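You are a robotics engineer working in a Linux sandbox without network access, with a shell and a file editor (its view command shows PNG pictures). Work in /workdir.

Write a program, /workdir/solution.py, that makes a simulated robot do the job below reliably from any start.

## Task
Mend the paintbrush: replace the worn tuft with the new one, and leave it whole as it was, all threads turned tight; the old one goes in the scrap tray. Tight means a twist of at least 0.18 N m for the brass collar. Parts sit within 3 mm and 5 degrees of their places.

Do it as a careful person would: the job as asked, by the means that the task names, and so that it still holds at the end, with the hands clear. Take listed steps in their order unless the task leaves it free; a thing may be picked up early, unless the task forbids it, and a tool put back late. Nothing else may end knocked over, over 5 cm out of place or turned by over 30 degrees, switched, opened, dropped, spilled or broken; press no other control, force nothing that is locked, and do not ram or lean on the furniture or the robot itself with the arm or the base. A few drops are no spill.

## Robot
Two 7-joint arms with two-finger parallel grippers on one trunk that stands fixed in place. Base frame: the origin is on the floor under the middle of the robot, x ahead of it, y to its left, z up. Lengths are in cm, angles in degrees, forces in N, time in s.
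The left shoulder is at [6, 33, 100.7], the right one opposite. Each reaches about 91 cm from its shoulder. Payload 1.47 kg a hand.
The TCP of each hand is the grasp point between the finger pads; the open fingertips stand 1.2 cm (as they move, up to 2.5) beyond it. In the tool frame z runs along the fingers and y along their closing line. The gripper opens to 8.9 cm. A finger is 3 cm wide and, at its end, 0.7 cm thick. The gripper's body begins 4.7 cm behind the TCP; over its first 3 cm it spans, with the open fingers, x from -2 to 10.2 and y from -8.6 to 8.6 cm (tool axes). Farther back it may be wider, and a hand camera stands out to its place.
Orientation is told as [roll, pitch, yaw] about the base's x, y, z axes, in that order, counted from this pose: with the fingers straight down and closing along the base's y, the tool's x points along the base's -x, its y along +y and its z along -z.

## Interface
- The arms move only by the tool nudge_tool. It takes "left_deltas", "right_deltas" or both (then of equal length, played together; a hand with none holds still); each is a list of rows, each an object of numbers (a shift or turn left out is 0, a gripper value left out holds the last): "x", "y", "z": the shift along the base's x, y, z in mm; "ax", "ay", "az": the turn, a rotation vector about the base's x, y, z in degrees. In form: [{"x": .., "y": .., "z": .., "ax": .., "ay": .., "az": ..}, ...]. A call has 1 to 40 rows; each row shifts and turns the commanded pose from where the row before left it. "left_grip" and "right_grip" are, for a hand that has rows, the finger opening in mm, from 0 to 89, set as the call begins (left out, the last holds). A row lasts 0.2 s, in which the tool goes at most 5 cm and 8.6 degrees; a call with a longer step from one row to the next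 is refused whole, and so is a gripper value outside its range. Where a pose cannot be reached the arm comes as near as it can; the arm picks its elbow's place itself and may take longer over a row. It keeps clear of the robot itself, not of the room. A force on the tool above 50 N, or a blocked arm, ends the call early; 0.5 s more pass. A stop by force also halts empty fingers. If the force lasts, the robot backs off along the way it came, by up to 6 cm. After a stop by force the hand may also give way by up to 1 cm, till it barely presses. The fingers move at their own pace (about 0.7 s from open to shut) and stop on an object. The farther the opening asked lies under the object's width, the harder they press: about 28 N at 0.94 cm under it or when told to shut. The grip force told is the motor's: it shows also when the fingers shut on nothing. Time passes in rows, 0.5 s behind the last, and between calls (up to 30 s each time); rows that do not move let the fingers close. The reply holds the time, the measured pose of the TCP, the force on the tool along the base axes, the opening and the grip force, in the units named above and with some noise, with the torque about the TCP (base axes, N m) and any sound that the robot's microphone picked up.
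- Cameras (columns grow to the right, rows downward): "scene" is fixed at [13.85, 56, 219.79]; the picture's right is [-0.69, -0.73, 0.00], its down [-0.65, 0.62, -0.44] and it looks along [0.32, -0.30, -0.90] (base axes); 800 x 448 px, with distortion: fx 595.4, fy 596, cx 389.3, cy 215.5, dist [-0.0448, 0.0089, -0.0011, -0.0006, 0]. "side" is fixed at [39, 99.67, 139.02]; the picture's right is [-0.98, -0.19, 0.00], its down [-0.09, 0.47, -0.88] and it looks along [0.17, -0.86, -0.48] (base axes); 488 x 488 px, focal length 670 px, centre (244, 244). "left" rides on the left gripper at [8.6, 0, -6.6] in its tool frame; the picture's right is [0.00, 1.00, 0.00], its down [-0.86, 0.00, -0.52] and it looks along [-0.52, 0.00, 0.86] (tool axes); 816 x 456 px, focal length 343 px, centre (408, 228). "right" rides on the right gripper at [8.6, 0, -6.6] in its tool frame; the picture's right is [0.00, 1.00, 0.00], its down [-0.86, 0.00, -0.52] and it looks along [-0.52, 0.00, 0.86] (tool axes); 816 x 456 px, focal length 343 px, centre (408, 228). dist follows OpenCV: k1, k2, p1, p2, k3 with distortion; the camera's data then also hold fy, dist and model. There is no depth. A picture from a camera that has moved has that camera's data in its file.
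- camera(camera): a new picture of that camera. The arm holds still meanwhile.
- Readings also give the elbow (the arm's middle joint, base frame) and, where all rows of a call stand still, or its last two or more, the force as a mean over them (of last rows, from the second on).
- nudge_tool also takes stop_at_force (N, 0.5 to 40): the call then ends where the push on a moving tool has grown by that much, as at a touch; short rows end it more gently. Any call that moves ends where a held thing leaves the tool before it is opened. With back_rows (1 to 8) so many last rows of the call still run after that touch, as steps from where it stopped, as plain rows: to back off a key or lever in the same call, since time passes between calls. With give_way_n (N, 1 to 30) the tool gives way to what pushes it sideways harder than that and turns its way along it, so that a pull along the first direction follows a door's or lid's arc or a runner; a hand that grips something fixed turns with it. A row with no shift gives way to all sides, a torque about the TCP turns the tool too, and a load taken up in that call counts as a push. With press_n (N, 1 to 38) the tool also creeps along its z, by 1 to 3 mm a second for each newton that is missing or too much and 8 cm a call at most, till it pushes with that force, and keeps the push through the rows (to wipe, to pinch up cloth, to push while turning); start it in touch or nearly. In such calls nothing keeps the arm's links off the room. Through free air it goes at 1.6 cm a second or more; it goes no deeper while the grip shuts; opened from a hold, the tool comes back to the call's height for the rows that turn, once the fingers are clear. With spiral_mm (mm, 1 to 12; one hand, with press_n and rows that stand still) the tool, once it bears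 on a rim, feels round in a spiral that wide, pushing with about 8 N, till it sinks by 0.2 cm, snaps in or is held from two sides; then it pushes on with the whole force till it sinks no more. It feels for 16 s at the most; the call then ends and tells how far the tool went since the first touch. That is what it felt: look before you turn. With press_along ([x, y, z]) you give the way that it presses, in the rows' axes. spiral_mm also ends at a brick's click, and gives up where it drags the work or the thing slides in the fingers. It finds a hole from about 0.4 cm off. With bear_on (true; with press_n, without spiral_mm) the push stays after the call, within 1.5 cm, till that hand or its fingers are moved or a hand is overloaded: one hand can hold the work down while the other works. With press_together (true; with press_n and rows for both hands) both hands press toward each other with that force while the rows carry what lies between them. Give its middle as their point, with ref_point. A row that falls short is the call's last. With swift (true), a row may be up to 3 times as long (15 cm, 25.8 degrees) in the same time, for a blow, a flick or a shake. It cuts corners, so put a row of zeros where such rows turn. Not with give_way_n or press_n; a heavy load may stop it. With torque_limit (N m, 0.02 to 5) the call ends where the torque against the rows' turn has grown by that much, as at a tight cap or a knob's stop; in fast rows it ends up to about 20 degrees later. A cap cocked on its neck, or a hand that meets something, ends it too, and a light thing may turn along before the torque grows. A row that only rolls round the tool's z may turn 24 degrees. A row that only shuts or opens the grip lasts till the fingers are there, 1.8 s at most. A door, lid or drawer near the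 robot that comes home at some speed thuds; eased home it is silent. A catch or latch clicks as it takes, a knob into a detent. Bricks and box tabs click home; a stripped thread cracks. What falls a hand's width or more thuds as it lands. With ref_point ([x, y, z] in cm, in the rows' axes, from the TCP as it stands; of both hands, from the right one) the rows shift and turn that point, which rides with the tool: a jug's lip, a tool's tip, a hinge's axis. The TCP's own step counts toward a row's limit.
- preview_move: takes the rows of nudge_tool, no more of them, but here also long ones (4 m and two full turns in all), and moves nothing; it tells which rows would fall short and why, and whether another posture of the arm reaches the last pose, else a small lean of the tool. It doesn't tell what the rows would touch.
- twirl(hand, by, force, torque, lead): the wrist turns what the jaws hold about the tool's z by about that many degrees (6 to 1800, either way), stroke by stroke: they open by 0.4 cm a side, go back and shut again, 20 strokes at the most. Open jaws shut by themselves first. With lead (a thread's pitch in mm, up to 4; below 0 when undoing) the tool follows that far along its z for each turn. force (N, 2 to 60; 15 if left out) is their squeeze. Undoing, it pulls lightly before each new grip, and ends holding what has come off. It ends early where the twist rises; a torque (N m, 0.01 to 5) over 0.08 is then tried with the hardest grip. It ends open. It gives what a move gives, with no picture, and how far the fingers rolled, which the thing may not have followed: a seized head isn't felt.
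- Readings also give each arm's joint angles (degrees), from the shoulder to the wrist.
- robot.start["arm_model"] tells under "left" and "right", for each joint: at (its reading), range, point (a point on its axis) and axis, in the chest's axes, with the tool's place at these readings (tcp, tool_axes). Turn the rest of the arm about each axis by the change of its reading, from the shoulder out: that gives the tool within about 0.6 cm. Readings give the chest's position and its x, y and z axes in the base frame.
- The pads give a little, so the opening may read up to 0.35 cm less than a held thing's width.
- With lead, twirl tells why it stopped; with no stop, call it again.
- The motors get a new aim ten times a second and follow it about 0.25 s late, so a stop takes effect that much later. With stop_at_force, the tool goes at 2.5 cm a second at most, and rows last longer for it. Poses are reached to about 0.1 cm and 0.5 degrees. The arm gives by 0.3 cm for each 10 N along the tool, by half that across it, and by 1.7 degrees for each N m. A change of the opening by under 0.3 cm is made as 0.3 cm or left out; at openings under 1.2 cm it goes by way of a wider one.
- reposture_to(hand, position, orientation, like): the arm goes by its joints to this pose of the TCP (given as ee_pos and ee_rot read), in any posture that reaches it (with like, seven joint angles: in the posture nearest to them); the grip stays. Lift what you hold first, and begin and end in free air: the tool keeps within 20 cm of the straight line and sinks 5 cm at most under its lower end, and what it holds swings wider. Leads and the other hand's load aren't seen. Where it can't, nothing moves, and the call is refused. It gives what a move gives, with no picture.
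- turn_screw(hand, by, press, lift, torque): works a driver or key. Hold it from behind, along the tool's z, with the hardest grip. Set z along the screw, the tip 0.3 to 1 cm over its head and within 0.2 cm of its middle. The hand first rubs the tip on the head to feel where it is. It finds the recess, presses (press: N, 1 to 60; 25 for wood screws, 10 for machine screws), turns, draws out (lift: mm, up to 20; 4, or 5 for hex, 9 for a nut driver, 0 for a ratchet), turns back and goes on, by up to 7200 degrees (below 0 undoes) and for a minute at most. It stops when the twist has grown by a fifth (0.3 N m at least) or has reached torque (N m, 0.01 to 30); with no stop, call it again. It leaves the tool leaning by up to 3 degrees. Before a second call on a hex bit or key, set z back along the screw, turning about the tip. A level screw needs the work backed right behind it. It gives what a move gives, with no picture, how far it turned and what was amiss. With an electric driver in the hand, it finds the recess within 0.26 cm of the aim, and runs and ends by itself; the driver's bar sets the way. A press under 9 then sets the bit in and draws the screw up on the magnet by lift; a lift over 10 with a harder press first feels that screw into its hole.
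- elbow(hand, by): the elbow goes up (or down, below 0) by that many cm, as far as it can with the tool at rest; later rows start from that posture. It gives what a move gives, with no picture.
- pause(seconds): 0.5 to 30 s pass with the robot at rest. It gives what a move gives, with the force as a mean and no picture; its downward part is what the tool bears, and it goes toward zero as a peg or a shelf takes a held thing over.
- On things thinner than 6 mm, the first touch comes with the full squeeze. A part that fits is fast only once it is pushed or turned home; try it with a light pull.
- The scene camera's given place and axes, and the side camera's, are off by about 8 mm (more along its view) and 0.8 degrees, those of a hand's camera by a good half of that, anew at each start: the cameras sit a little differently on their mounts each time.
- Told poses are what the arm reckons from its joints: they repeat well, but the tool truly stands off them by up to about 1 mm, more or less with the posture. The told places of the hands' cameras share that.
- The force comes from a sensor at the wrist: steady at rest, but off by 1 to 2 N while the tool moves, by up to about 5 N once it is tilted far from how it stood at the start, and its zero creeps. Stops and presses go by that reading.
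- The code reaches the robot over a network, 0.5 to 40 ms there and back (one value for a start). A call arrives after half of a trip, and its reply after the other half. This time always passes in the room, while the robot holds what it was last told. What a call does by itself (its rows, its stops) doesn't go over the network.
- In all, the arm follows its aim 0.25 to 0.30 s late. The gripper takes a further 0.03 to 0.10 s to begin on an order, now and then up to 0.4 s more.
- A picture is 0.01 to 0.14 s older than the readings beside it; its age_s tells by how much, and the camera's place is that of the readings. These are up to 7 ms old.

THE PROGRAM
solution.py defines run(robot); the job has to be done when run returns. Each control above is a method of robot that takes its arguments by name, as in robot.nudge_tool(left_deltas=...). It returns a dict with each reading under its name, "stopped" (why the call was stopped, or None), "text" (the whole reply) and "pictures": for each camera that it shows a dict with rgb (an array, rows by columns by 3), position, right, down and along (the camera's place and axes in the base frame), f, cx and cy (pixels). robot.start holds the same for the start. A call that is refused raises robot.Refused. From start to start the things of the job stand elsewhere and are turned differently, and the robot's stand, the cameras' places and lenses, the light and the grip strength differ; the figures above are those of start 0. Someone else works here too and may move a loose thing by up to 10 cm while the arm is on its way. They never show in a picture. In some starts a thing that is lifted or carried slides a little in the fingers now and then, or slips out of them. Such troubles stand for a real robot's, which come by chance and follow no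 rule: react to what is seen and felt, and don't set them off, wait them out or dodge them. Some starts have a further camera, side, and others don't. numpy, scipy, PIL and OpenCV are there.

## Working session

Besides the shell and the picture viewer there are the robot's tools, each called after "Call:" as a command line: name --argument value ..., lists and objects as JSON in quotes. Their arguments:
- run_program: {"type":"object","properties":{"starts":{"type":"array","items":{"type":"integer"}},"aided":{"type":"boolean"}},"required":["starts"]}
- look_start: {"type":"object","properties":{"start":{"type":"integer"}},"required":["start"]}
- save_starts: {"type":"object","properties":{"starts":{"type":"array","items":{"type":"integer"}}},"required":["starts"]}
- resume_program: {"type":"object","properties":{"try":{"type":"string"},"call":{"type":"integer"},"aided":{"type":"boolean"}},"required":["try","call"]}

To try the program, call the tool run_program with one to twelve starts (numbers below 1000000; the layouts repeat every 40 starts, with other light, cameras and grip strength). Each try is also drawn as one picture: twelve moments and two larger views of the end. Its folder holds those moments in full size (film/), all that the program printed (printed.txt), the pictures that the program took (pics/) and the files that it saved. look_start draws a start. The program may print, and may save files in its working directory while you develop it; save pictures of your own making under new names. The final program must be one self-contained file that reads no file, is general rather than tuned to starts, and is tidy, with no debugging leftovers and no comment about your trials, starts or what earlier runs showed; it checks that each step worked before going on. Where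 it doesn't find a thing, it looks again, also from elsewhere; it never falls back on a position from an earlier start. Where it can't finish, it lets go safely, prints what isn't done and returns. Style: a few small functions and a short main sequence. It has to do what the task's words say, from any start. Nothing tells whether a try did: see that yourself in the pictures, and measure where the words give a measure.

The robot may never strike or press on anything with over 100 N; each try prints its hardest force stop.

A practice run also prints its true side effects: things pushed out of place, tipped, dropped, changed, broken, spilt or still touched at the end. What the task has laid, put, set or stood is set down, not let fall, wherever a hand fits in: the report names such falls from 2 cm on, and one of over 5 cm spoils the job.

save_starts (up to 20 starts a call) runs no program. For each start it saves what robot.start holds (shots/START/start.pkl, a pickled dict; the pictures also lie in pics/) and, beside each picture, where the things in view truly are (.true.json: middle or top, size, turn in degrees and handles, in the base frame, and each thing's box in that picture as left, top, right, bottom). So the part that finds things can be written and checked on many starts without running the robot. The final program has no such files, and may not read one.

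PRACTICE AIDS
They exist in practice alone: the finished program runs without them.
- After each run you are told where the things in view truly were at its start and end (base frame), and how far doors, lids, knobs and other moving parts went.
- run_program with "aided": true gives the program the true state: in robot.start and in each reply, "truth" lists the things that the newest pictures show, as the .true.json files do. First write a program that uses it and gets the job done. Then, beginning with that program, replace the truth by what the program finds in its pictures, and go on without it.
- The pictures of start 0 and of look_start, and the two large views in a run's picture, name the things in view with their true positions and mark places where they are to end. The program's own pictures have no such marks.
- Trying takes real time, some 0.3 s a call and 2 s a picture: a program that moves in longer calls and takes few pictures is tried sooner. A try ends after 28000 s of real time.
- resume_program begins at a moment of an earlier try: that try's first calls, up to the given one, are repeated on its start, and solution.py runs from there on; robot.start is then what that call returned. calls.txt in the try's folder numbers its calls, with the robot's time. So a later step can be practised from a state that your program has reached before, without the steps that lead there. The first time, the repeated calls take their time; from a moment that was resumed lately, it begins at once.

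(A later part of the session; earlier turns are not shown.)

View /workdir/v/a.png

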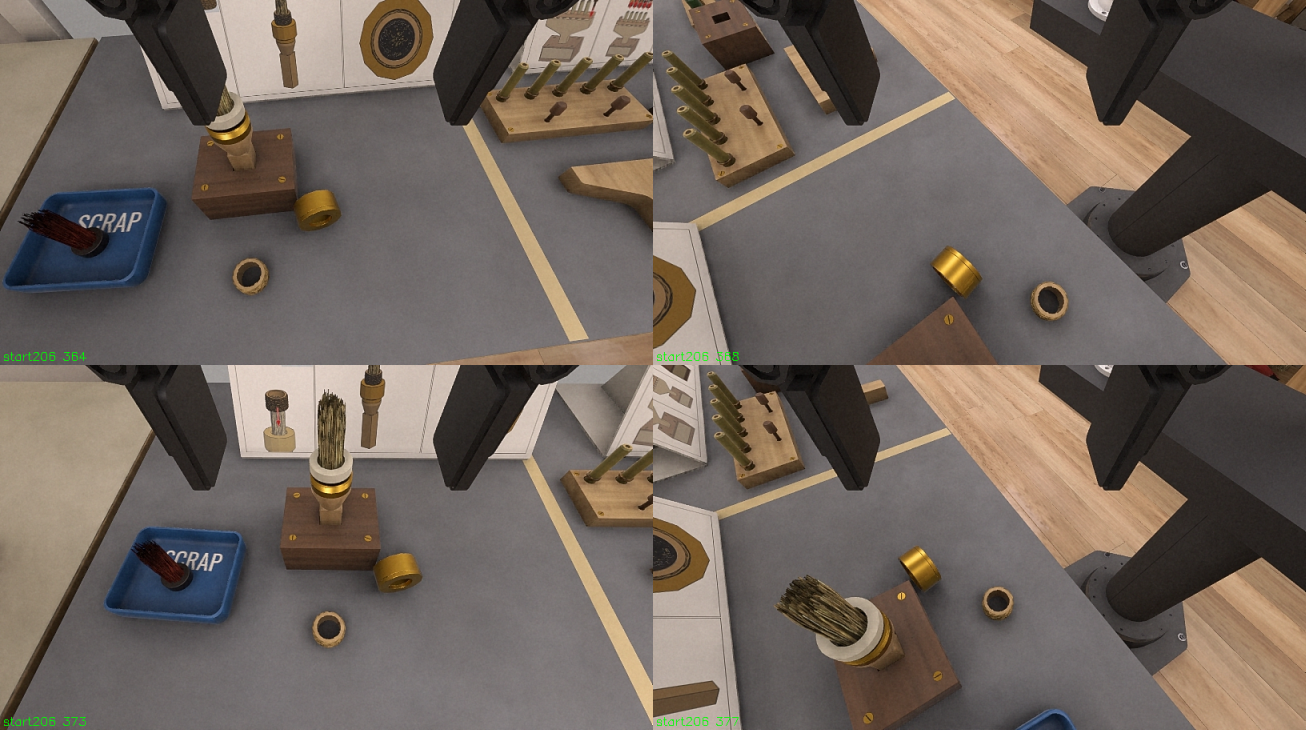

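```bash
cd /workdir && cat build.sh && ./build.sh && wc -l final.py solution.py && sed -n 1,330p final.py
```

```text
#!/bin/bash
# build.sh [dev [inject file]]
cat part_head.py part_vision.py part_scene.py part_hand.py part_bench.py > final.py
if [ "$1" = dev ]; then cat final.py dev.py $2 > solution.py; else cp final.py solution.py; fi
python -m py_compile solution.py && wc -l solution.py
885 solution.py
  885 final.py
  885 solution.py
 1770 total
"""Mend the paintbrush: strip it, scrap the worn tuft and build it up again round the new one.

Lengths are in cm and angles in degrees, in the base frame. A part's foot is the middle of its
lower face when it stands upright.
"""
from collections import namedtuple
from itertools import chain, product

import cv2
import numpy as np
from scipy.optimize import least_squares
from scipy.spatial.transform import Rotation

UP = np.array([0.0, 0.0, 1.0])
TABLE = 74.0
BLOCK = np.array([3.8, 4.8, 5.0])  # half length, half width and height of the brush's block
SCREWS = np.array([[2.8 * x, 3.8 * y, 5.0] for x in (-1, 1) for y in (-1, 1)])
TRAY = np.array([6.0, 5.0, 2.6])  # half length, half width and height
TRAY_FLOOR = 0.4
PITCH = 0.15  # of the collar's thread
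THREAD = 0.47  # how much higher the collar rests when it is undone
TWIST = 0.34  # N m, well over the 0.18 that counts as tight
TRIES = 5

# Middle and spread of log brightness, log red/green and log green/blue, against the table's grey.
GREY = (-0.1, 0.0, 0.01), (0.5, 0.06, 0.06)
PAPER = (0.5, 0.03, 0.07), (0.3, 0.08, 0.08)
IVORY = (0.35, 0.03, 0.125), (0.65, 0.085, 0.08)
BRASS = (-0.2, 0.26, 1.0), (1.2, 0.2, 0.45)
SHINE = (0.35, 0.07, 0.62), (0.45, 0.13, 0.27)  # brass with glare on it
TWINE = (-0.3, 0.2, 0.44), (0.8, 0.09, 0.22)
STRAW = (-0.42, 0.12, 0.4), (0.8, 0.08, 0.17)
MAROON = (-1.35, 0.63, 0.19), (0.9, 0.33, 0.22)
BLACK = (-1.3, 0.06, 0.06), (0.6, 0.2, 0.2)
BROWN = (-0.45, 0.24, 0.24), (0.5, 0.09, 0.1)
BLUE = (-0.3, -0.31, -0.3), (0.7, 0.2, 0.17)

# seat: height of the foot over the table when mounted; tips: height of the fingertips over the
# foot in a grip; snag: a part that stops this far over its seat has landed on a rim; bodies:
# cylinders (radius, bottom, top, colour); rims: edges (radius, height, half of the arc in sight).
Part = namedtuple("Part", "name width height seat tips snag bodies rims")
CUP = Part("handle", 3.7, 1.4, 9.9, 0.0, 0.0, ((1.85, 0.0, 1.4, BRASS),),
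           ((1.6, 1.37, 180), (1.82, 0.0, 70)))
TUFT_RIMS = (1.48, 0.14, 70), (1.5, 1.15, 110)
WORN = Part("worn tuft", 2.05, 7.4, 10.5, 3.6, 0.45,
            ((1.5, 0.0, 1.2, BLACK), (1.0, 1.8, 6.6, MAROON)), TUFT_RIMS)
NEW = Part("new tuft", 2.05, 7.4, 10.5, 3.6, 0.45,
           ((1.5, 0.0, 1.2, BLACK), (1.0, 1.8, 6.6, STRAW)), TUFT_RIMS)
RING = Part("clamp ring", 3.6, 0.9, 11.7, 0.15, 1.0, ((1.8, 0.0, 0.9, IVORY),),
            ((1.13, 0.92, 180), (1.8, 0.9, 180), (1.8, 0.06, 70)))
COLLAR = Part("brass collar", 4.5, 2.3, 10.7, 0.65, 1.0, ((2.27, 0.0, 2.3, BRASS),),
              ((1.18, 2.3, 180), (2.27, 2.3, 180), (2.2, 0.0, 70)))
BRIDLE = Part("twine bridle", 3.2, 1.8, 13.0, 0.35, 1.0, ((1.6, 0.0, 1.8, TWINE),),
              ((1.12, 1.81, 180), (1.46, 1.83, 180), (1.55, 0.13, 70)))


class Setback(Exception):
    """A step went wrong and may be tried again."""


class Failure(Exception):
    """The job cannot be finished."""


def unit(vectors):
    return vectors / (np.linalg.norm(vectors, axis=-1, keepdims=True) + 1e-9)


def distance(places, other):
    """How far apart, seen from above."""
    return np.linalg.norm((places - other)[..., :2], axis=-1)


def level(angles):
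    """Level unit vectors at these headings."""
    angles = np.radians(angles)
    return np.stack([np.cos(angles), np.sin(angles), np.zeros_like(angles)], -1)


def disc(*radii):
    """Points on level circles round the origin."""
    return np.concatenate([radius * level(np.arange(0, 360, 30)) for radius in radii])


def grid(*ranges):
    return np.stack(np.meshgrid(*ranges, indexing="ij"), -1).reshape(-1, len(ranges)).astype(float)


# Sideways offsets at which a part is tried when it lands on a rim.
FEELING = np.concatenate([radius * level(np.arange(count) * 360 / count + 100 * radius)
                          for radius, count in ((0.0, 1), (0.1, 5), (0.2, 10), (0.32, 15))])

# ---------------------------------------------------------------- seeing

class View:
    """One picture of a hand's camera, in colours relative to the table's grey."""

    def __init__(self, picture, grey=None):
        self.picture = picture
        self.aim(np.zeros(6), np.zeros(3))
        rgb = cv2.GaussianBlur(np.asarray(picture["rgb"], np.float32), (0, 0), 0.8)
        self.grey = self.table_colour(rgb) if grey is None else grey
        red, green, blue = np.moveaxis(np.log((rgb + 6) / (self.grey + 6)), -1, 0)
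        self.features = np.dstack([(red + green + blue) / 3, red - green, green - blue])
        glare = (rgb > np.minimum(1.35 * self.grey, 205)).all(-1) & (green - blue < 0.25)
        self.features[glare] = PAPER[0]
        self.slopes = [cv2.Sobel(np.log(rgb + 12), -1, *order) / 8 for order in ((1, 0), (0, 1))]
        self.masks = {}

    def table_colour(self, rgb):
        """The commonest colour of the table's top before the robot."""
        seen = self.sample(cv2.blur(rgb, (5, 5)), grid(np.arange(44, 70), np.arange(-25, 25), [TABLE]))
        seen = seen[seen.min(-1) > 0]
        shade = np.log(seen) @ np.array([[0.0, 0.15, 0.0], [1, -1, 0], [0, 1, -1]]).T
        alike = np.linalg.norm(shade[:, None] - shade, axis=-1) < 0.04
        return np.median(seen[alike[alike.sum(1).argmax()]], axis=0)

    def aim(self, mount, bias):
        """Correct the told pose by the error of the camera's mount and that of the arm."""
        told = np.array([self.picture[axis] for axis in ("right", "down", "along")])
        self.axes = Rotation.from_rotvec(mount[3:]).as_matrix() @ told
        self.origin = np.array(self.picture["position"]) - mount[:3] @ self.axes - bias
        return self

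    def project(self, points):
        local = (points - self.origin) @ self.axes.T
        centre = self.picture["cx"], self.picture["cy"]
        return local[..., :2] / np.maximum(local[..., 2:], 0.1) * self.picture["f"] + centre

    def sample(self, image, points):
        pixels = self.project(points).astype(np.float32).reshape(-1, points.shape[-2], 2)
        values = cv2.remap(image, pixels, None, cv2.INTER_LINEAR)
        return values.reshape(points.shape[:-1] + image.shape[2:])

    def mask(self, colour):
        """How well each pixel fits the colour, from 0 to 1."""
        if colour not in self.masks:
            distance = (((self.features - colour[0]) / colour[1]) ** 2).sum(-1)
            self.masks[colour] = (1 / (1 + distance ** 3)).astype(np.float32)
        return self.masks[colour]

    def share(self, colour, points):
        return self.sample(self.mask(colour), points).mean(-1)


def colour_score(view, part, feet):
    """How well the part's colours fill its outline, and end there, if it had these feet."""
    scores = []
    for radius, bottom, top, colour in part.bodies:
        middles = feet[:, None] + (bottom + top) / 2 * UP
        sight = unit(middles - view.origin)
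        across = unit(np.cross(sight, UP))
        turn = level(np.arange(7.5, 360, 15))
        outward = turn[:, :1] * across + turn[:, 1:2] * np.cross(sight, across)
        outline = (middles + radius * unit(outward * (1 - UP))
                   + np.clip(3 * outward, -1, 1) * (top - bottom) / 2 * UP)
        scores.append(view.share(colour, outline - 0.3 * outward)
                      - 0.7 * view.share(colour, outline + 0.4 * outward))
    return np.prod(np.maximum(scores, 0), axis=0) ** (1 / len(scores))


def edge_score(view, part, feet):
    """How much contrast lies along the rims of the upright part, if it had these feet."""
    towards = view.origin - feet.mean(0)
    heading = np.degrees(np.arctan2(towards[1], towards[0]))
    spokes = [(radius * level(heading + np.arange(-arc, arc + 1, 8.0)), height)
              for radius, height, arc in part.rims]
    rims = np.concatenate([spoke + height * UP for spoke, height in spokes])
    ahead = feet.mean(0) + rims + 0.01 * np.cross(UP, rims)
    tangents = unit(view.project(ahead) - view.project(feet.mean(0) + rims))
    slope_x, slope_y = (view.sample(slope, feet[:, None] + rims) for slope in view.slopes)
    contrast = np.linalg.norm(slope_x * tangents[:, 1:] - slope_y * tangents[:, :1], axis=-1)
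    return (contrast / (contrast + 0.1)).mean(-1)


def climb(score, start, reach, rounds):
    """The best place within reach of start and level with it, by ever finer grids."""
    steps = reach * grid(np.linspace(-1, 1, 11), np.linspace(-1, 1, 11), [0])
    for k in range(rounds):
        trials = start + steps / 4 ** k
        values = score(trials)
        start = trials[values.argmax()]
    return start, values.max()


def seen_at(view, part, guess, reach, sure=0.75):
    """Foot of the upright part if the picture shows it within reach of the guess, else None."""
    foot, _ = climb(lambda feet: colour_score(view, part, feet), guess, reach, 2)
    foot, sharp = climb(lambda feet: edge_score(view, part, feet), foot, 0.35, 3)
    colour = colour_score(view, part, foot[None])[0]
    return foot if colour > 0.12 and sharp > 0.45 and colour + sharp > sure else None


def find_part(view, part, places):
    """Foot of the part if the picture shows it clearly at one of these places, else None."""
    scores = colour_score(view, part, places)
    while scores.max() > 0.35:
        best = places[scores.argmax()]
        foot = seen_at(view, part, best, 0.6, sure=1.12)
        if foot is not None:
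            return foot
        scores[distance(places, best) < 3] = 0
    return None


def find_block(views):
    """Middle of the brown block that has the collar standing over it, or None."""
    spots = grid(np.arange(42, 78, 0.5), np.arange(-28, 28, 0.5), [TABLE])
    top = grid(np.linspace(-3.3, 3.3, 5), np.linspace(-4.3, 4.3, 6), [BLOCK[2]])
    scores = np.max([view.share(BROWN, spots[:, None] + top)
                     * colour_score(view, COLLAR, spots + COLLAR.seat * UP) for view in views], axis=0)
    return spots[scores.argmax()] if scores.max() > 0.15 else None


def find_screws(view):
    """Pixels of small round brass spots on brown wood."""
    brass = (np.maximum(view.mask(BRASS), view.mask(SHINE)) > 0.4).astype(np.uint8)
    wood = cv2.blur(view.mask(BROWN), (27, 27))
    _, _, stats, middles = cv2.connectedComponentsWithStats(brass)
    return np.array([(u, v) for (u, v), (_, _, width, height, area) in zip(middles[1:], stats[1:])
                     if 0.6 * width * height < area < 400 and area > 12
                     and wood[int(v), int(u)] > 0.25]).reshape(-1, 2)


def calibrate(views, block):
    """Error of the camera's mount, and the block's middle as this arm reckons it, from the block's
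    screws; None if too few of them agree."""
    def screws(view, values):
        return view.aim(values[:6], np.zeros(3)).project(SCREWS + [*values[6:], TABLE])

    def misfit(values):
        errors = [(screws(view, values)[which] - pixels).ravel() for view, which, pixels in pairs]
        return np.concatenate([*errors, values[:3] / 0.8, values[3:6] / 0.012])

    seen = [(view, find_screws(view)) for view in views]
    values = np.array([0, 0, 0, 0, 0, 0, *block[:2]])
    for gate in (28, 14, 6, 3):
        pairs = []
        for view, pixels in seen:
            if len(pixels):
                apart = np.linalg.norm(screws(view, values)[:, None] - pixels, axis=-1)
                near = apart.min(1) < gate
                pairs.append((view, near, pixels[apart.argmin(1)[near]]))
        values = least_squares(misfit, values, loss="soft_l1", x_scale="jac").x
    if sum(near.sum() for _, near, _ in pairs) < 9:
        return None
    return values[:6], np.array([*values[6:], TABLE])


def find_tray(views, block):
    """Middle of the blue tray and the ways of its long and short side, or None unless most of it is seen."""
    xs, ys = np.arange(-28, 22, 0.25), np.arange(-36, 36, 0.25)
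    points = block + grid(xs, ys, [TRAY[2] / 2]).reshape(len(xs), len(ys), 3)
    blue = np.max([view.sample(view.mask(BLUE), points) for view in views], axis=0) > 0.5
    _, labels, stats, _ = cv2.connectedComponentsWithStats(blue.astype(np.uint8))
    if len(stats) < 2:
        return None
    patch = points[labels == 1 + stats[1:, cv2.CC_STAT_AREA].argmax()]
    middle, sides, heading = cv2.minAreaRect(patch[:, :2].astype(np.float32))
    if not (9 < min(sides) and 11 < max(sides) < 17):
        return None
    return np.array([*middle, TABLE]), level(heading + 90 * (sides[1] > sides[0]) + np.array([0, 90]))


def find_leaflet(views, block):
    """A point on the line where the leaflet stands on the table, and the way to its back."""
    lines = grid(np.arange(6, 30, 0.25), np.arange(-20, 20.5))
    back = level(lines[:, 1])[:, None]
    points = block + lines[:, :1, None] * back + np.cross(UP, back) * np.arange(-20, 21.0)[:, None]
    scores = sum((view.sample(view.mask(PAPER), points + 0.7 * back)
                  * view.sample(view.mask(GREY), points - 0.7 * back)).mean(-1) for view in views)
    best = scores.argmax()
    return block + lines[best, 0] * back[best, 0], back[best, 0]


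# ---------------------------------------------------------------- moving

def attitude(yaw, tilt=0.0):
    """The tool's rotation: fingers down, leant by tilt about their closing line, turned by yaw."""
    return Rotation.from_euler("yz", [180 + tilt, yaw], degrees=True)


def tip_reach(gap):
    """How far the fingertips stand beyond the TCP at this opening."""
    return np.sqrt(5.5 ** 2 - (gap / 2 - 0.9) ** 2) - 3.0


def hand_points(gap):
    """Points on the fingers, the gripper's body and the camera, in the tool frame."""
    finger = (0, tip_reach(gap)), (0.8, tip_reach(gap)), (0, 0), (1.5, 0), (3.2, -1.5), (4.2, -3), (4.2, -4.7)
    fingers = [(x, side * (gap / 2 + y), z) for side in (1, -1) for x in (-1.3, 1.3) for y, z in finger]
    body = grid([-3.8, 0, 3.8], np.linspace(-5.5, 5.5, 5), [-7, -12, -20])
    camera = grid([5.5, 8, 10.4], [-2.4, 0, 2.4], [-4.7, -9])
    return np.concatenate([fingers, body, camera])


def travel(place, tilt=0.0):
    """The TCP's position over a place at which the hand and its load pass over the brush."""
    below = -attitude(0, tilt).apply(hand_points(2.0))[:, 2].min()
    return np.array([place[0], place[1], TABLE + 19.2 + below])


class Hand:
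    def __init__(self, robot, side):
        self.robot, self.side = robot, side
        self.sign = 1 if side == "left" else -1
        self.shoulder = np.array([6.0, 33.0 * self.sign, 100.7])
        self.reply = robot.start
        self.yaw, self.tilt = 0.0, 0.0
        self.mount, self.bias, self.grey = np.zeros(6), np.zeros(3), None
        self.calibrated = self.resting = False

    def read(self, key):
        return np.array(self.reply[f"{self.side}_{key}"], float)

    @property
    def pos(self):
        return self.read("ee_pos") - self.bias

    @property
    def rot(self):
        return Rotation.from_euler("xyz", self.read("ee_rot"), degrees=True) * attitude(0)

    def yaws(self, place):
        """The yaws that the wrist can take over this place, from one of its stops to the other."""
        x, y = place[:2] - self.shoulder[:2]
        return np.degrees(np.arctan2(y, x)) + self.sign * np.arange(30, 331, 10)

    def angles(self):
        """Measured yaw, counted within the wrist's range, and tilt."""
```

```bash
cd /workdir && sed -n 330,900p final.py
```

```text
        """Measured yaw, counted within the wrist's range, and tilt."""
        _, closing, along = self.rot.as_matrix().T
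        yaw = np.degrees(np.arctan2(-closing[0], closing[1]))
        middle = self.yaws(self.pos).mean()
        tilt = np.degrees(np.arctan2(-along @ level(yaw), -along[2]))
        return np.array([(yaw - middle + 180) % 360 + middle - 180, tilt])

    def reaches(self, pos, yaw=0.0, tilt=0.0):
        along = attitude(yaw, tilt).apply(UP)
        flange = pos - 24.7 * along - self.shoulder
        axial = flange @ along
        return np.hypot(axial, np.linalg.norm(flange - axial * along) - 7.6) < 63.3 - 0.04 * abs(tilt)

    def within_reach(self, place, tilt=0.0):
        """The travel position nearest to the place that the hand reaches at every yaw."""
        pos = travel(place, tilt)
        while not all(self.reaches(pos, yaw, tilt) for yaw in range(0, 360, 30)):
            pos[:2] += 0.5 * unit(self.shoulder[:2] - pos[:2])
        return pos

    def play(self, rows, gap=None, **options):
        """Run rows of shift (cm) and turn; returns why they were stopped, if they were."""
        if gap is not None:
            options[f"{self.side}_grip"] = float(10 * gap)
        rows = [dict(zip(("x", "y", "z", "ax", "ay", "az"), map(float, row)))
                for row in np.multiply(rows, [10, 10, 10, 1, 1, 1])]
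        self.resting = False
        for first in range(0, len(rows), 40):
            self.reply = self.robot.nudge_tool(**{f"{self.side}_deltas": rows[first:first + 40]}, **options)
            if self.reply["stopped"]:
                break
        return self.reply["stopped"]

    def move(self, pos, yaw=None, tilt=None, pace=2.5, **options):
        """Go straight to a pose, pace cm a row; returns why the move was stopped, if it was."""
        self.yaw = self.yaw if yaw is None else yaw
        self.tilt = self.tilt if tilt is None else tilt
        start, shift = self.angles(), pos - self.pos
        count = int(max(np.linalg.norm(shift) / pace, np.hypot(*(start - [self.yaw, self.tilt])) / 7.5)) + 1
        steps = np.linspace(start, [self.yaw, self.tilt], count + 1)[1:]
        way = [self.rot] + [attitude(*step) for step in steps]
        rows = [[*shift / count, *(after * before.inv()).as_rotvec(degrees=True)]
                for before, after in zip(way, way[1:])]
        return self.play(rows, **options)

    def go(self, pos, yaw=None, tilt=None, within=0.06, **options):
        """Move through free air and correct until the hand is there."""
        for _ in range(3):
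            stopped = self.move(pos, yaw, tilt, **options)
            if stopped:
                raise Setback(f"the {self.side} hand was {stopped}")
            error = np.linalg.norm(self.pos - pos)
            if error < within:
                return
        if error > 0.5:
            raise Setback(f"the {self.side} hand doesn't reach {np.round(pos, 1)}")

    def fly(self, place, yaw, tilt=0.0, **options):
        """Travel to over a place, turning nearer to the shoulder if the way is out of reach."""
        pos = travel(place, tilt)
        way = np.linspace([*self.pos, self.yaw, self.tilt], [*pos, yaw, tilt], 20)[1:]
        if not all(self.reaches(step[:3], *step[3:]) for step in way):
            turning = self.within_reach(place, max(tilt, self.tilt, key=abs))
            self.move(turning)
            self.move(turning, yaw, tilt)
        self.go(pos, yaw, tilt, **options)

    def rise(self):
        """Go straight up to the travel height."""
        pos = travel(self.pos, self.tilt)
        if self.pos[2] < pos[2] - 0.5:
            self.move(pos, pace=1.5)

    def descend(self, pos, gap=None):
        """Go over a position and then straight down to it, watching for a touch."""
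        self.go(np.array([*pos[:2], self.pos[2]]), gap=gap)
        self.go(pos, stop_at_force=6)

    def spin(self, angle, rise=0.0, pace=15, **options):
        """Roll the upright hand; returns why it was stopped, if it was."""
        count = int(abs(angle) / pace) + 1
        stopped = self.play([[0, 0, rise / count, 0, 0, angle / count]] * count, **options)
        self.yaw = self.angles()[0]
        return stopped

    def wait(self, rows=3, gap=None):
        self.play([[0] * 6] * rows, gap)

    def holds(self, part):
        return abs(self.read("finger_gap") - part.width) < 0.35 and self.read("gripper_force") > 8

    def grip(self, part):
        self.wait(1, part.width - 1.0)
        if not self.holds(part):
            raise Setback(f"the {part.name} is not between the fingers")

    def regrip(self, part, pos, yaw):
        self.wait(1, part.width + 1.6)
        self.spin(yaw - self.yaw, pace=20)
        self.go(pos, yaw)
        self.grip(part)

    def lift(self, part):
        self.rise()
        if not self.holds(part):
            raise Setback(f"the {part.name} slipped out")

    def lower(self, part, pos, hop=0.0):
        """Go over a position and down until the part touches; returns how far over it that was."""
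        if hop:
            self.move(self.pos + hop * UP)
        self.go(np.array([*pos[:2], self.pos[2]]), within=0.04)
        self.move(np.array([*self.pos[:2], pos[2] - 0.5]), pace=0.45, stop_at_force=3)
        if not self.holds(part):
            raise Setback(f"the {part.name} slipped out")
        return self.pos[2] - pos[2]

    def leave(self, part):
        self.wait(1, part.width + 1.6)
        self.rise()

    def let_go(self):
        """If something is still gripped, set it down on what lies below and open."""
        if self.read("gripper_force") > 8:
            self.move(np.array([*self.pos[:2], TABLE + 2.0]), pace=0.45, stop_at_force=3)
            self.wait(4, min(self.read("finger_gap") + 1.6, 8.9))

    def look(self):
        view = View(self.robot.camera(camera=self.side)["pictures"][self.side], self.grey)
        self.grey = view.grey
        return view.aim(self.mount, self.bias)

    def peer(self, place, turn=0):
        """Look at a place from above, with open fingers and the wrist so many steps from its stop."""
        pos = self.within_reach(place)
        self.fly(pos, self.yaws(pos)[turn], within=0.5, gap=8.9)
        return self.look()

    def unfold(self):
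        """Take a posture from which the whole workplace is reached without a flip of the arm."""
        self.yaw, self.tilt = 20.0 * self.sign, 0.0
        self.reply = self.robot.reposture_to(
            hand=self.side, position=[50.0, 24.0 * self.sign, 104.0], orientation=[0.0, 0.0, self.yaw],
            like=[35, 15, -10, 95, 5, 70, -140])

    def rest(self):
        if not self.resting:
            self.rise()
            self.move(np.array([50.0, 50.0 * self.sign, 103.0]), 60.0 * self.sign, 0.0, pace=4.0)
            self.resting = True


# ---------------------------------------------------------------- the workplace

class Bench:
    """The two hands, and what has been seen of the workplace."""

    def __init__(self, robot):
        self.hands = Hand(robot, "left"), Hand(robot, "right")
        self.main = self.block = self.tray = self.leaflet = None
        self.views = []  # pictures of the untouched workplace
        self.feet = {}  # where each part was last seen
        self.taken = []  # parking spots that turned out to be taken
        self.undone = False  # whether the collar is past the end of its thread

    def use(self, hand):
        """Make room for this hand, and calibrate its camera the first time."""
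        for other in self.hands:
            if other is not hand:
                other.rest()
        hand.rise()
        if not hand.calibrated:
            self.calibrate(hand)
        return hand

    def calibrate(self, hand):
        views = []
        for turn, back in (0, 4), (7, 8), (14, 3), (21, 6), (3, 9), (10, 4), (17, 8), (25, 4):
            views.append(hand.peer(self.block - back * level(hand.yaws(self.block)[turn]), turn))
            found = len(views) >= 4 and calibrate(views, self.block)
            if found:
                break
        else:
            raise Failure("the screws of the block are not seen")
        hand.mount, block = found
        if hand is self.main:
            self.block = block
        hand.bias, hand.calibrated = block - self.block, True
        self.views += [view.aim(hand.mount, hand.bias) for view in views]

    def sweep(self, near):
        """Fresh pictures of the workplace from ever other places, those round `near` first."""
        places = self.block + grid([-9, 3], [-18, 0, 18], [0])
        for place in [near, *sorted(places, key=lambda place: distance(place, near))]:
            hand = self.main
            if distance(hand.within_reach(place), place) > 8:
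                hand = min(self.hands, key=lambda each: distance(each.shoulder, place))
            for turn in 0, 12:
                yield self.use(hand).peer(place, turn)

    def seat(self, part):
        return self.block + (part.seat + THREAD * (part is COLLAR and self.undone)) * UP

    def on_brush(self, foot):
        return distance(foot, self.block) < 1.5 and foot[2] > TABLE + 8

    def in_tray(self, places):
        middle, sides = self.tray
        return (np.abs((places - middle) @ sides.T) < TRAY[:2]).all(-1)

    def floor(self):
        """A fine grid of the places before the leaflet, each on the table, the tray or the block."""
        places = self.block + grid(np.arange(-22, 20, 0.4), np.arange(-36, 32, 0.4), [0])
        on_block = (np.abs(places - self.block)[:, :2] < BLOCK[:2]).all(-1)
        places[:, 2] += np.maximum(on_block * BLOCK[2], self.in_tray(places) * TRAY_FLOOR)
        foot, back = self.leaflet
        return places[(foot - places) @ back > 1]

    def clearance(self, points, part, brush=True):
        """Distance of each point from the nearest thing other than this part."""
        middle, sides = self.tray
        rim = [spot for spot in grid(*[np.linspace(-1, 1, 7)] * 2) if max(abs(spot)) == 1]
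        posts = [(middle + (spot * TRAY[:2]) @ sides, 0.5, TRAY[2]) for spot in rim]
        posts += [(self.block + spot, 2.3, BLOCK[2]) for spot in grid([-1.9, 1.9], [-2.9, 0, 2.9], [0])]
        posts += [(self.block, 2.3, 18.0)] * brush
        posts += [(foot, other.bodies[0][0], foot[2] - TABLE + other.height)
                  for other, foot in self.feet.items() if other is not part and not self.on_brush(foot)]
        places, radii, heights = map(np.array, zip(*posts))
        beside = distance(points[..., None, :], places) - radii
        above = points[..., None, 2] - TABLE - heights
        foot, back = self.leaflet
        before_leaflet = (foot - points) @ (0.88 * back - 0.47 * UP)
        return np.minimum(np.maximum(beside, above).min(-1), before_leaflet)


def survey(bench):
    """Find the block, the leaflet, the tray and the new tuft."""
    for hand in sorted(bench.hands, key=lambda each: -each.sign * each.pos[1]):
        hand.unfold()
    bench.block = search_block(bench.hands)
    bench.main = min(bench.hands, key=lambda hand: distance(hand.shoulder, bench.block))
    bench.use(bench.main)
    bench.leaflet = find_leaflet(bench.views, bench.block)
    bench.tray = find_tray(bench.views, bench.block) or search_tray(bench, bench.block)
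    bench.feet = {part: bench.seat(part) for part in (WORN, RING, COLLAR, BRIDLE)}
    bench.feet[NEW] = search(bench, NEW, chain(bench.views, bench.sweep(bench.block)))


def search_block(hands):
    block = find_block([hand.look() for hand in hands])
    for x, (hand, other) in product((44.0, 54.0), (hands, hands[::-1])):
        if block is None:
            other.rest()
            block = find_block([hand.peer(np.array([x, 6.0 * hand.sign, TABLE]))])
    if block is None:
        raise Failure("the brush is not found")
    return block


def search_tray(bench, near):
    for view in bench.sweep(near):
        tray = find_tray([view], bench.block)
        if tray:
            return tray
    raise Failure("the scrap tray is not found")


def search(bench, part, views):
    """Foot of a part that stands about, from the first of these views to show it clearly."""
    for view in views:
        foot = find_part(view, part, bench.floor())
        if foot is not None:
            return foot
    raise Failure(f"the {part.name} is not found")


def seated(bench, part):
    """Whether the part is seen upright at its place on the brush."""
    for turn in 0, 8:
        foot = seen_at(bench.use(bench.main).peer(bench.block, turn), part, bench.seat(part), 0.6)
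        if foot is not None and distance(foot, bench.block) < 0.5:
            return True
    return False


def parking(bench, part):
    """A bare spot of the table with room round it, near the brush and in reach."""
    spots = bench.block + grid(np.arange(-16, 5), np.arange(-20, 21), [0])
    spots = spots[[bench.main.reaches(travel(spot)) for spot in spots] & ~bench.in_tray(spots)]
    around = spots[:, None] + disc(1, 2.5, 4)
    bare = np.max([view.sample(view.mask(GREY), around) for view in bench.views], axis=0) > 0.5
    merit = np.minimum(bench.clearance(spots, part), 6.5) - 0.05 * distance(spots, bench.block)
    merit += 20 * bare.mean(-1) + [all(hand.reaches(travel(spot)) for hand in bench.hands) for spot in spots]
    for taken in bench.taken:
        merit -= 10 * (distance(spots, taken) < 8)
    return spots[merit.argmax()]


# ---------------------------------------------------------------- handling

def tcp_for(part, foot, yaw=0.0, tilt=0.0):
    """Where the TCP is when it grips the upright part."""
    return foot + (part.tips + 1.0) * UP - (tip_reach(part.width) - 1.0) * attitude(yaw, tilt).apply(UP)


def best_yaw(bench, hand, part, foot, tilt):
    """Merit and yaw of the roomiest grip on the part at this foot; under -5, no grip fits."""
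    options = [(-99.0, 0.0)]
    for turn, yaw in enumerate(hand.yaws(foot)):
        tcp = tcp_for(part, foot, yaw, tilt)
        if hand.reaches(tcp, yaw, tilt) and hand.reaches(travel(tcp, tilt), yaw, tilt):
            points = tcp + attitude(yaw, tilt).apply(hand_points(part.width + 2.0))
            room = bench.clearance(points, part, brush=not bench.on_brush(foot)).min()
            options.append((min(room, 2.0) - 0.02 * turn - 10 * (room < 0.2), yaw))
    return max(options)


def choose_grasp(bench, part, goal):
    """The hand, yaw and tilt that best take the part to the goal, or None."""
    options = []
    for hand, tilt in product(bench.hands, (0, -12, 12, -24, 24)):
        merit, yaw = best_yaw(bench, hand, part, bench.feet[part], tilt)
        merit = min(merit, best_yaw(bench, hand, part, goal, tilt)[0])
        options.append((merit - 0.04 * abs(tilt) - 0.5 * (hand is not bench.main), (hand, yaw, tilt)))
    merit, grasp = max(options, key=lambda option: option[0])
    return grasp if merit > -5 else None


def pick(bench, part, hand, yaw, tilt):
    """Look at the part from above and again from close by, then grip and lift it."""
    foot = bench.feet[part]
    bench.use(hand).fly(tcp_for(part, foot, yaw, tilt), yaw, tilt, within=0.5, gap=part.width + 2.0)
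    for height in [0.0] if bench.on_brush(foot) else [part.height - part.tips + 1.2, 0.0]:
        foot = seen_at(hand.look(), part, foot, 1.2)
        if foot is None:
            raise Setback(f"the {part.name} is not where it was")
        bench.feet[part] = foot
        hand.descend(tcp_for(part, foot, yaw, tilt) + height * UP)
    hand.grip(part)
    hand.lift(part)
    return hand


def take(bench, part, goal):
    """Lift the part with a grip that also suits the goal, by way of a parking spot if need be."""
    grasp = choose_grasp(bench, part, goal)
    relay = grasp is None and choose_grasp(bench, part, parking(bench, part))
    if relay:
        park(bench, pick(bench, part, *relay), part)
        grasp = choose_grasp(bench, part, goal)
    if grasp is None:
        raise Setback(f"the {part.name} is out of reach")
    return pick(bench, part, *grasp)


def carry(bench, hand, part, foot):
    """Bring the held part over this foot; returns the TCP's position for setting it down."""
    merit, yaw = best_yaw(bench, hand, part, foot, hand.tilt)
    if merit < -5:
        raise Setback(f"there is no room to set the {part.name} down")
    tcp = tcp_for(part, foot, yaw, hand.tilt)
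    hand.fly(tcp, yaw, hand.tilt)
    return tcp


def put_down(bench, hand, part, foot, tcp):
    """Set the carried part down, let go and check that it stands; returns the view of it."""
    if hand.lower(part, tcp) > 1.5:
        raise Setback(f"something is in the way of the {part.name}")
    bench.feet[part] = foot
    hand.leave(part)
    view = hand.look()
    if seen_at(view, part, foot, 1.2) is None:
        raise Setback(f"the {part.name} doesn't stand where it was put")
    return view


def park(bench, hand, part):
    """Set the held part down on a spot of the table that is seen to be bare."""
    for _ in range(TRIES):
        foot = parking(bench, part)
        tcp = carry(bench, hand, part, foot)
        if hand.look().share(GREY, foot + disc(1, 2.5)) > 0.7:
            return put_down(bench, hand, part, foot, tcp)
        bench.taken.append(foot)
    raise Setback(f"there is no bare spot for the {part.name}")


def put_on(bench, hand, part, support):
    """Lower the held part on to the brush, centred on its support. If it lands on a rim, see how
    far off it is and feel round there for the way in."""
    foot = bench.seat(part)
    tcp = carry(bench, hand, part, foot)
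    axis = seen_at(hand.look(), support, bench.seat(support), 0.6)
    if axis is None:
        raise Setback(f"the {support.name} is not in its place")
    tcp += 0.6 * (axis - bench.seat(support))
    if hand.lower(part, tcp) > part.snag:
        landed = seen_at(hand.look(), part, axis + support.height * UP, 0.6)
        if landed is not None:
            tcp[:2] -= 0.6 * (landed - axis)[:2]
        if all(hand.lower(part, tcp + offset, hop=0.4) > part.snag for offset in FEELING):
            raise Setback(f"the {part.name} doesn't go on")
    bench.feet[part] = foot
    hand.leave(part)


def recover(bench, part):
    """After a setback: park the part if it is still held, else clear the hands and find it anew."""
    for hand in bench.hands:
        if hand.holds(part):
            hand.rise()
            return park(bench, hand, part)
        if not hand.resting:
            hand.wait(5, 7.0)
            hand.rise()
    last = bench.feet[part]
    if distance(last, bench.block) < 1.5 and seated(bench, part):
        bench.feet[part] = bench.seat(part)
    else:
        bench.feet[part] = search(bench, part, bench.sweep(last))


def persist(bench, step, part, *arguments):
    """Do a step with a part; after a setback, find the part again and try anew."""
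    for attempt in range(TRIES):
        try:
            if attempt:
                recover(bench, part)
            return step(bench, part, *arguments)
        except Setback as setback:
            print(f"Trying again: {setback}.")
    raise Failure(f"the {part.name} could not be handled")


# ---------------------------------------------------------------- the steps of the job

def remove(bench, part):
    """Take a loose part off the brush and park it."""
    if bench.on_brush(bench.feet[part]):
        park(bench, take(bench, part, parking(bench, part)), part)


def scrap(bench, part):
    """Stand the part in the middle of the tray, and check that the tray's floor is round it."""
    if not bench.on_brush(bench.feet[part]):
        bench.tray = search_tray(bench, bench.tray[0])
    foot = bench.tray[0] + TRAY_FLOOR * UP
    hand = take(bench, part, foot)
    tcp = carry(bench, hand, part, foot)
    if hand.look().share(BLUE, foot + disc(2.5, 3.5)) < 0.55:
        raise Setback("the scrap tray is not where it was")
    if put_down(bench, hand, part, foot, tcp).share(BLUE, foot + disc(2.5, 3.5)) < 0.4:
        raise Setback(f"the {part.name} is not in the tray")


def mount(bench, part, support):
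    """Put a part on the brush and check that it sits."""
    if not bench.on_brush(bench.feet[part]):
        put_on(bench, take(bench, part, bench.seat(part)), part, support)
    if not seated(bench, part):
        raise Setback(f"the {part.name} doesn't sit right")


def reach_round(bench, collar):
    """Bring the open hand round the collar, and refine its axis from two opposite sides. Returns
    the TCP's position when the collar is tight, and the yaws at the ends of a stroke."""
    if not seated(bench, collar):
        raise Setback(f"the {collar.name} is not on the brush")
    hand, feet = bench.main, []
    hand.descend(tcp_for(collar, bench.seat(collar)), gap=collar.width + 2.5)
    ends = hand.yaws(bench.block)[[1, 19]]
    for yaw in ends:
        hand.spin(yaw - hand.yaw, pace=20)
        feet.append(seen_at(hand.look(), collar, bench.seat(collar), 0.6))
    if all(foot is not None for foot in feet):
        bench.block[:2] = np.mean(feet, axis=0)[:2]
    return tcp_for(collar, bench.block + collar.seat * UP), *sorted(ends)


def unscrew(bench, collar):
    """Undo the collar by half turns, check that it lifts off alone, and park it."""
    if not bench.on_brush(bench.feet[collar]):
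        return
    hand = bench.main
    tcp, inward, outward = reach_round(bench, collar)
    if bench.undone:  # a collar that rests on the thread's start frees only after a turn inward
        hand.regrip(collar, tcp + THREAD * UP, outward)
        hand.spin(inward - outward, -PITCH / 2, torque_limit=0.12)
    for stroke in range(5 if bench.undone else 0, 8):
        hand.regrip(collar, tcp + min(stroke * PITCH / 2, THREAD) * UP, inward)
        hand.spin(outward - inward, PITCH / 2)
    bench.undone = True
    if not comes_off(bench, hand):
        hand.leave(collar)
        raise Setback(f"the {collar.name} doesn't come off")
    hand.lift(collar)
    park(bench, hand, collar)


def comes_off(bench, hand):
    """Raise the gripped collar a little; unless the ring shows where it was, lower it again."""
    start = hand.pos
    if not hand.move(start + 2.5 * UP, pace=0.45, stop_at_force=7):
        near_side = bench.seat(RING) - 1.75 * level(hand.yaw + np.arange(-45, 46, 5))
        if hand.look().share(IVORY, near_side + grid([0], [0], np.arange(0, 1.3, 0.2))[:, None]).max() > 0.4:
            return True
    hand.move(start, pace=0.45, stop_at_force=10)
    return False


def tighten(bench, collar):
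    """Set the collar on, screw it down by half turns, and end in small steps at a firm twist."""
    mount(bench, collar, RING)
    hand, snug = bench.main, False
    tcp, inward, outward = reach_round(bench, collar)
    for stroke in range(20):
        hand.regrip(collar, tcp + max(THREAD - stroke * PITCH / 2, 0.0) * UP, outward)
        if snug and twist_home(hand):
            bench.undone = False
            return hand.leave(collar)
        snug = hand.spin(inward - hand.yaw, -PITCH / 2, pace=15 if stroke < 4 else 5, torque_limit=0.12)
    raise Failure(f"the {collar.name} doesn't get tight")


def twist_home(hand):
    """Turn on in small steps; tells whether the twist has come to the one wanted."""
    for _ in range(25):
        hand.spin(-2.0)
        hand.wait()
        if hand.read("ft_torque")[2] > TWIST:
            return True
    return False


def run(robot):
    bench = Bench(robot)
    steps = [("take off the twine bridle", remove, BRIDLE),
             ("unscrew the brass collar", unscrew, COLLAR),
             ("take off the clamp ring", remove, RING),
             ("put the worn tuft in the scrap tray", scrap, WORN),
             ("set in the new tuft", mount, NEW, CUP),
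             ("put back the clamp ring", mount, RING, NEW),
             ("screw the brass collar tight", tighten, COLLAR),
             ("put back the twine bridle", mount, BRIDLE, COLLAR)]
    try:
        survey(bench)
        while steps:
            persist(bench, *steps[0][1:])
            steps.pop(0)
        print("The brush is mended.")
    except (Failure, Setback, robot.Refused) as failure:
        print(f"Stopped: {failure}. Not done: {'; '.join(step[0] for step in steps)}.")
    for hand in bench.hands:
        hand.let_go()
        hand.rest()
```

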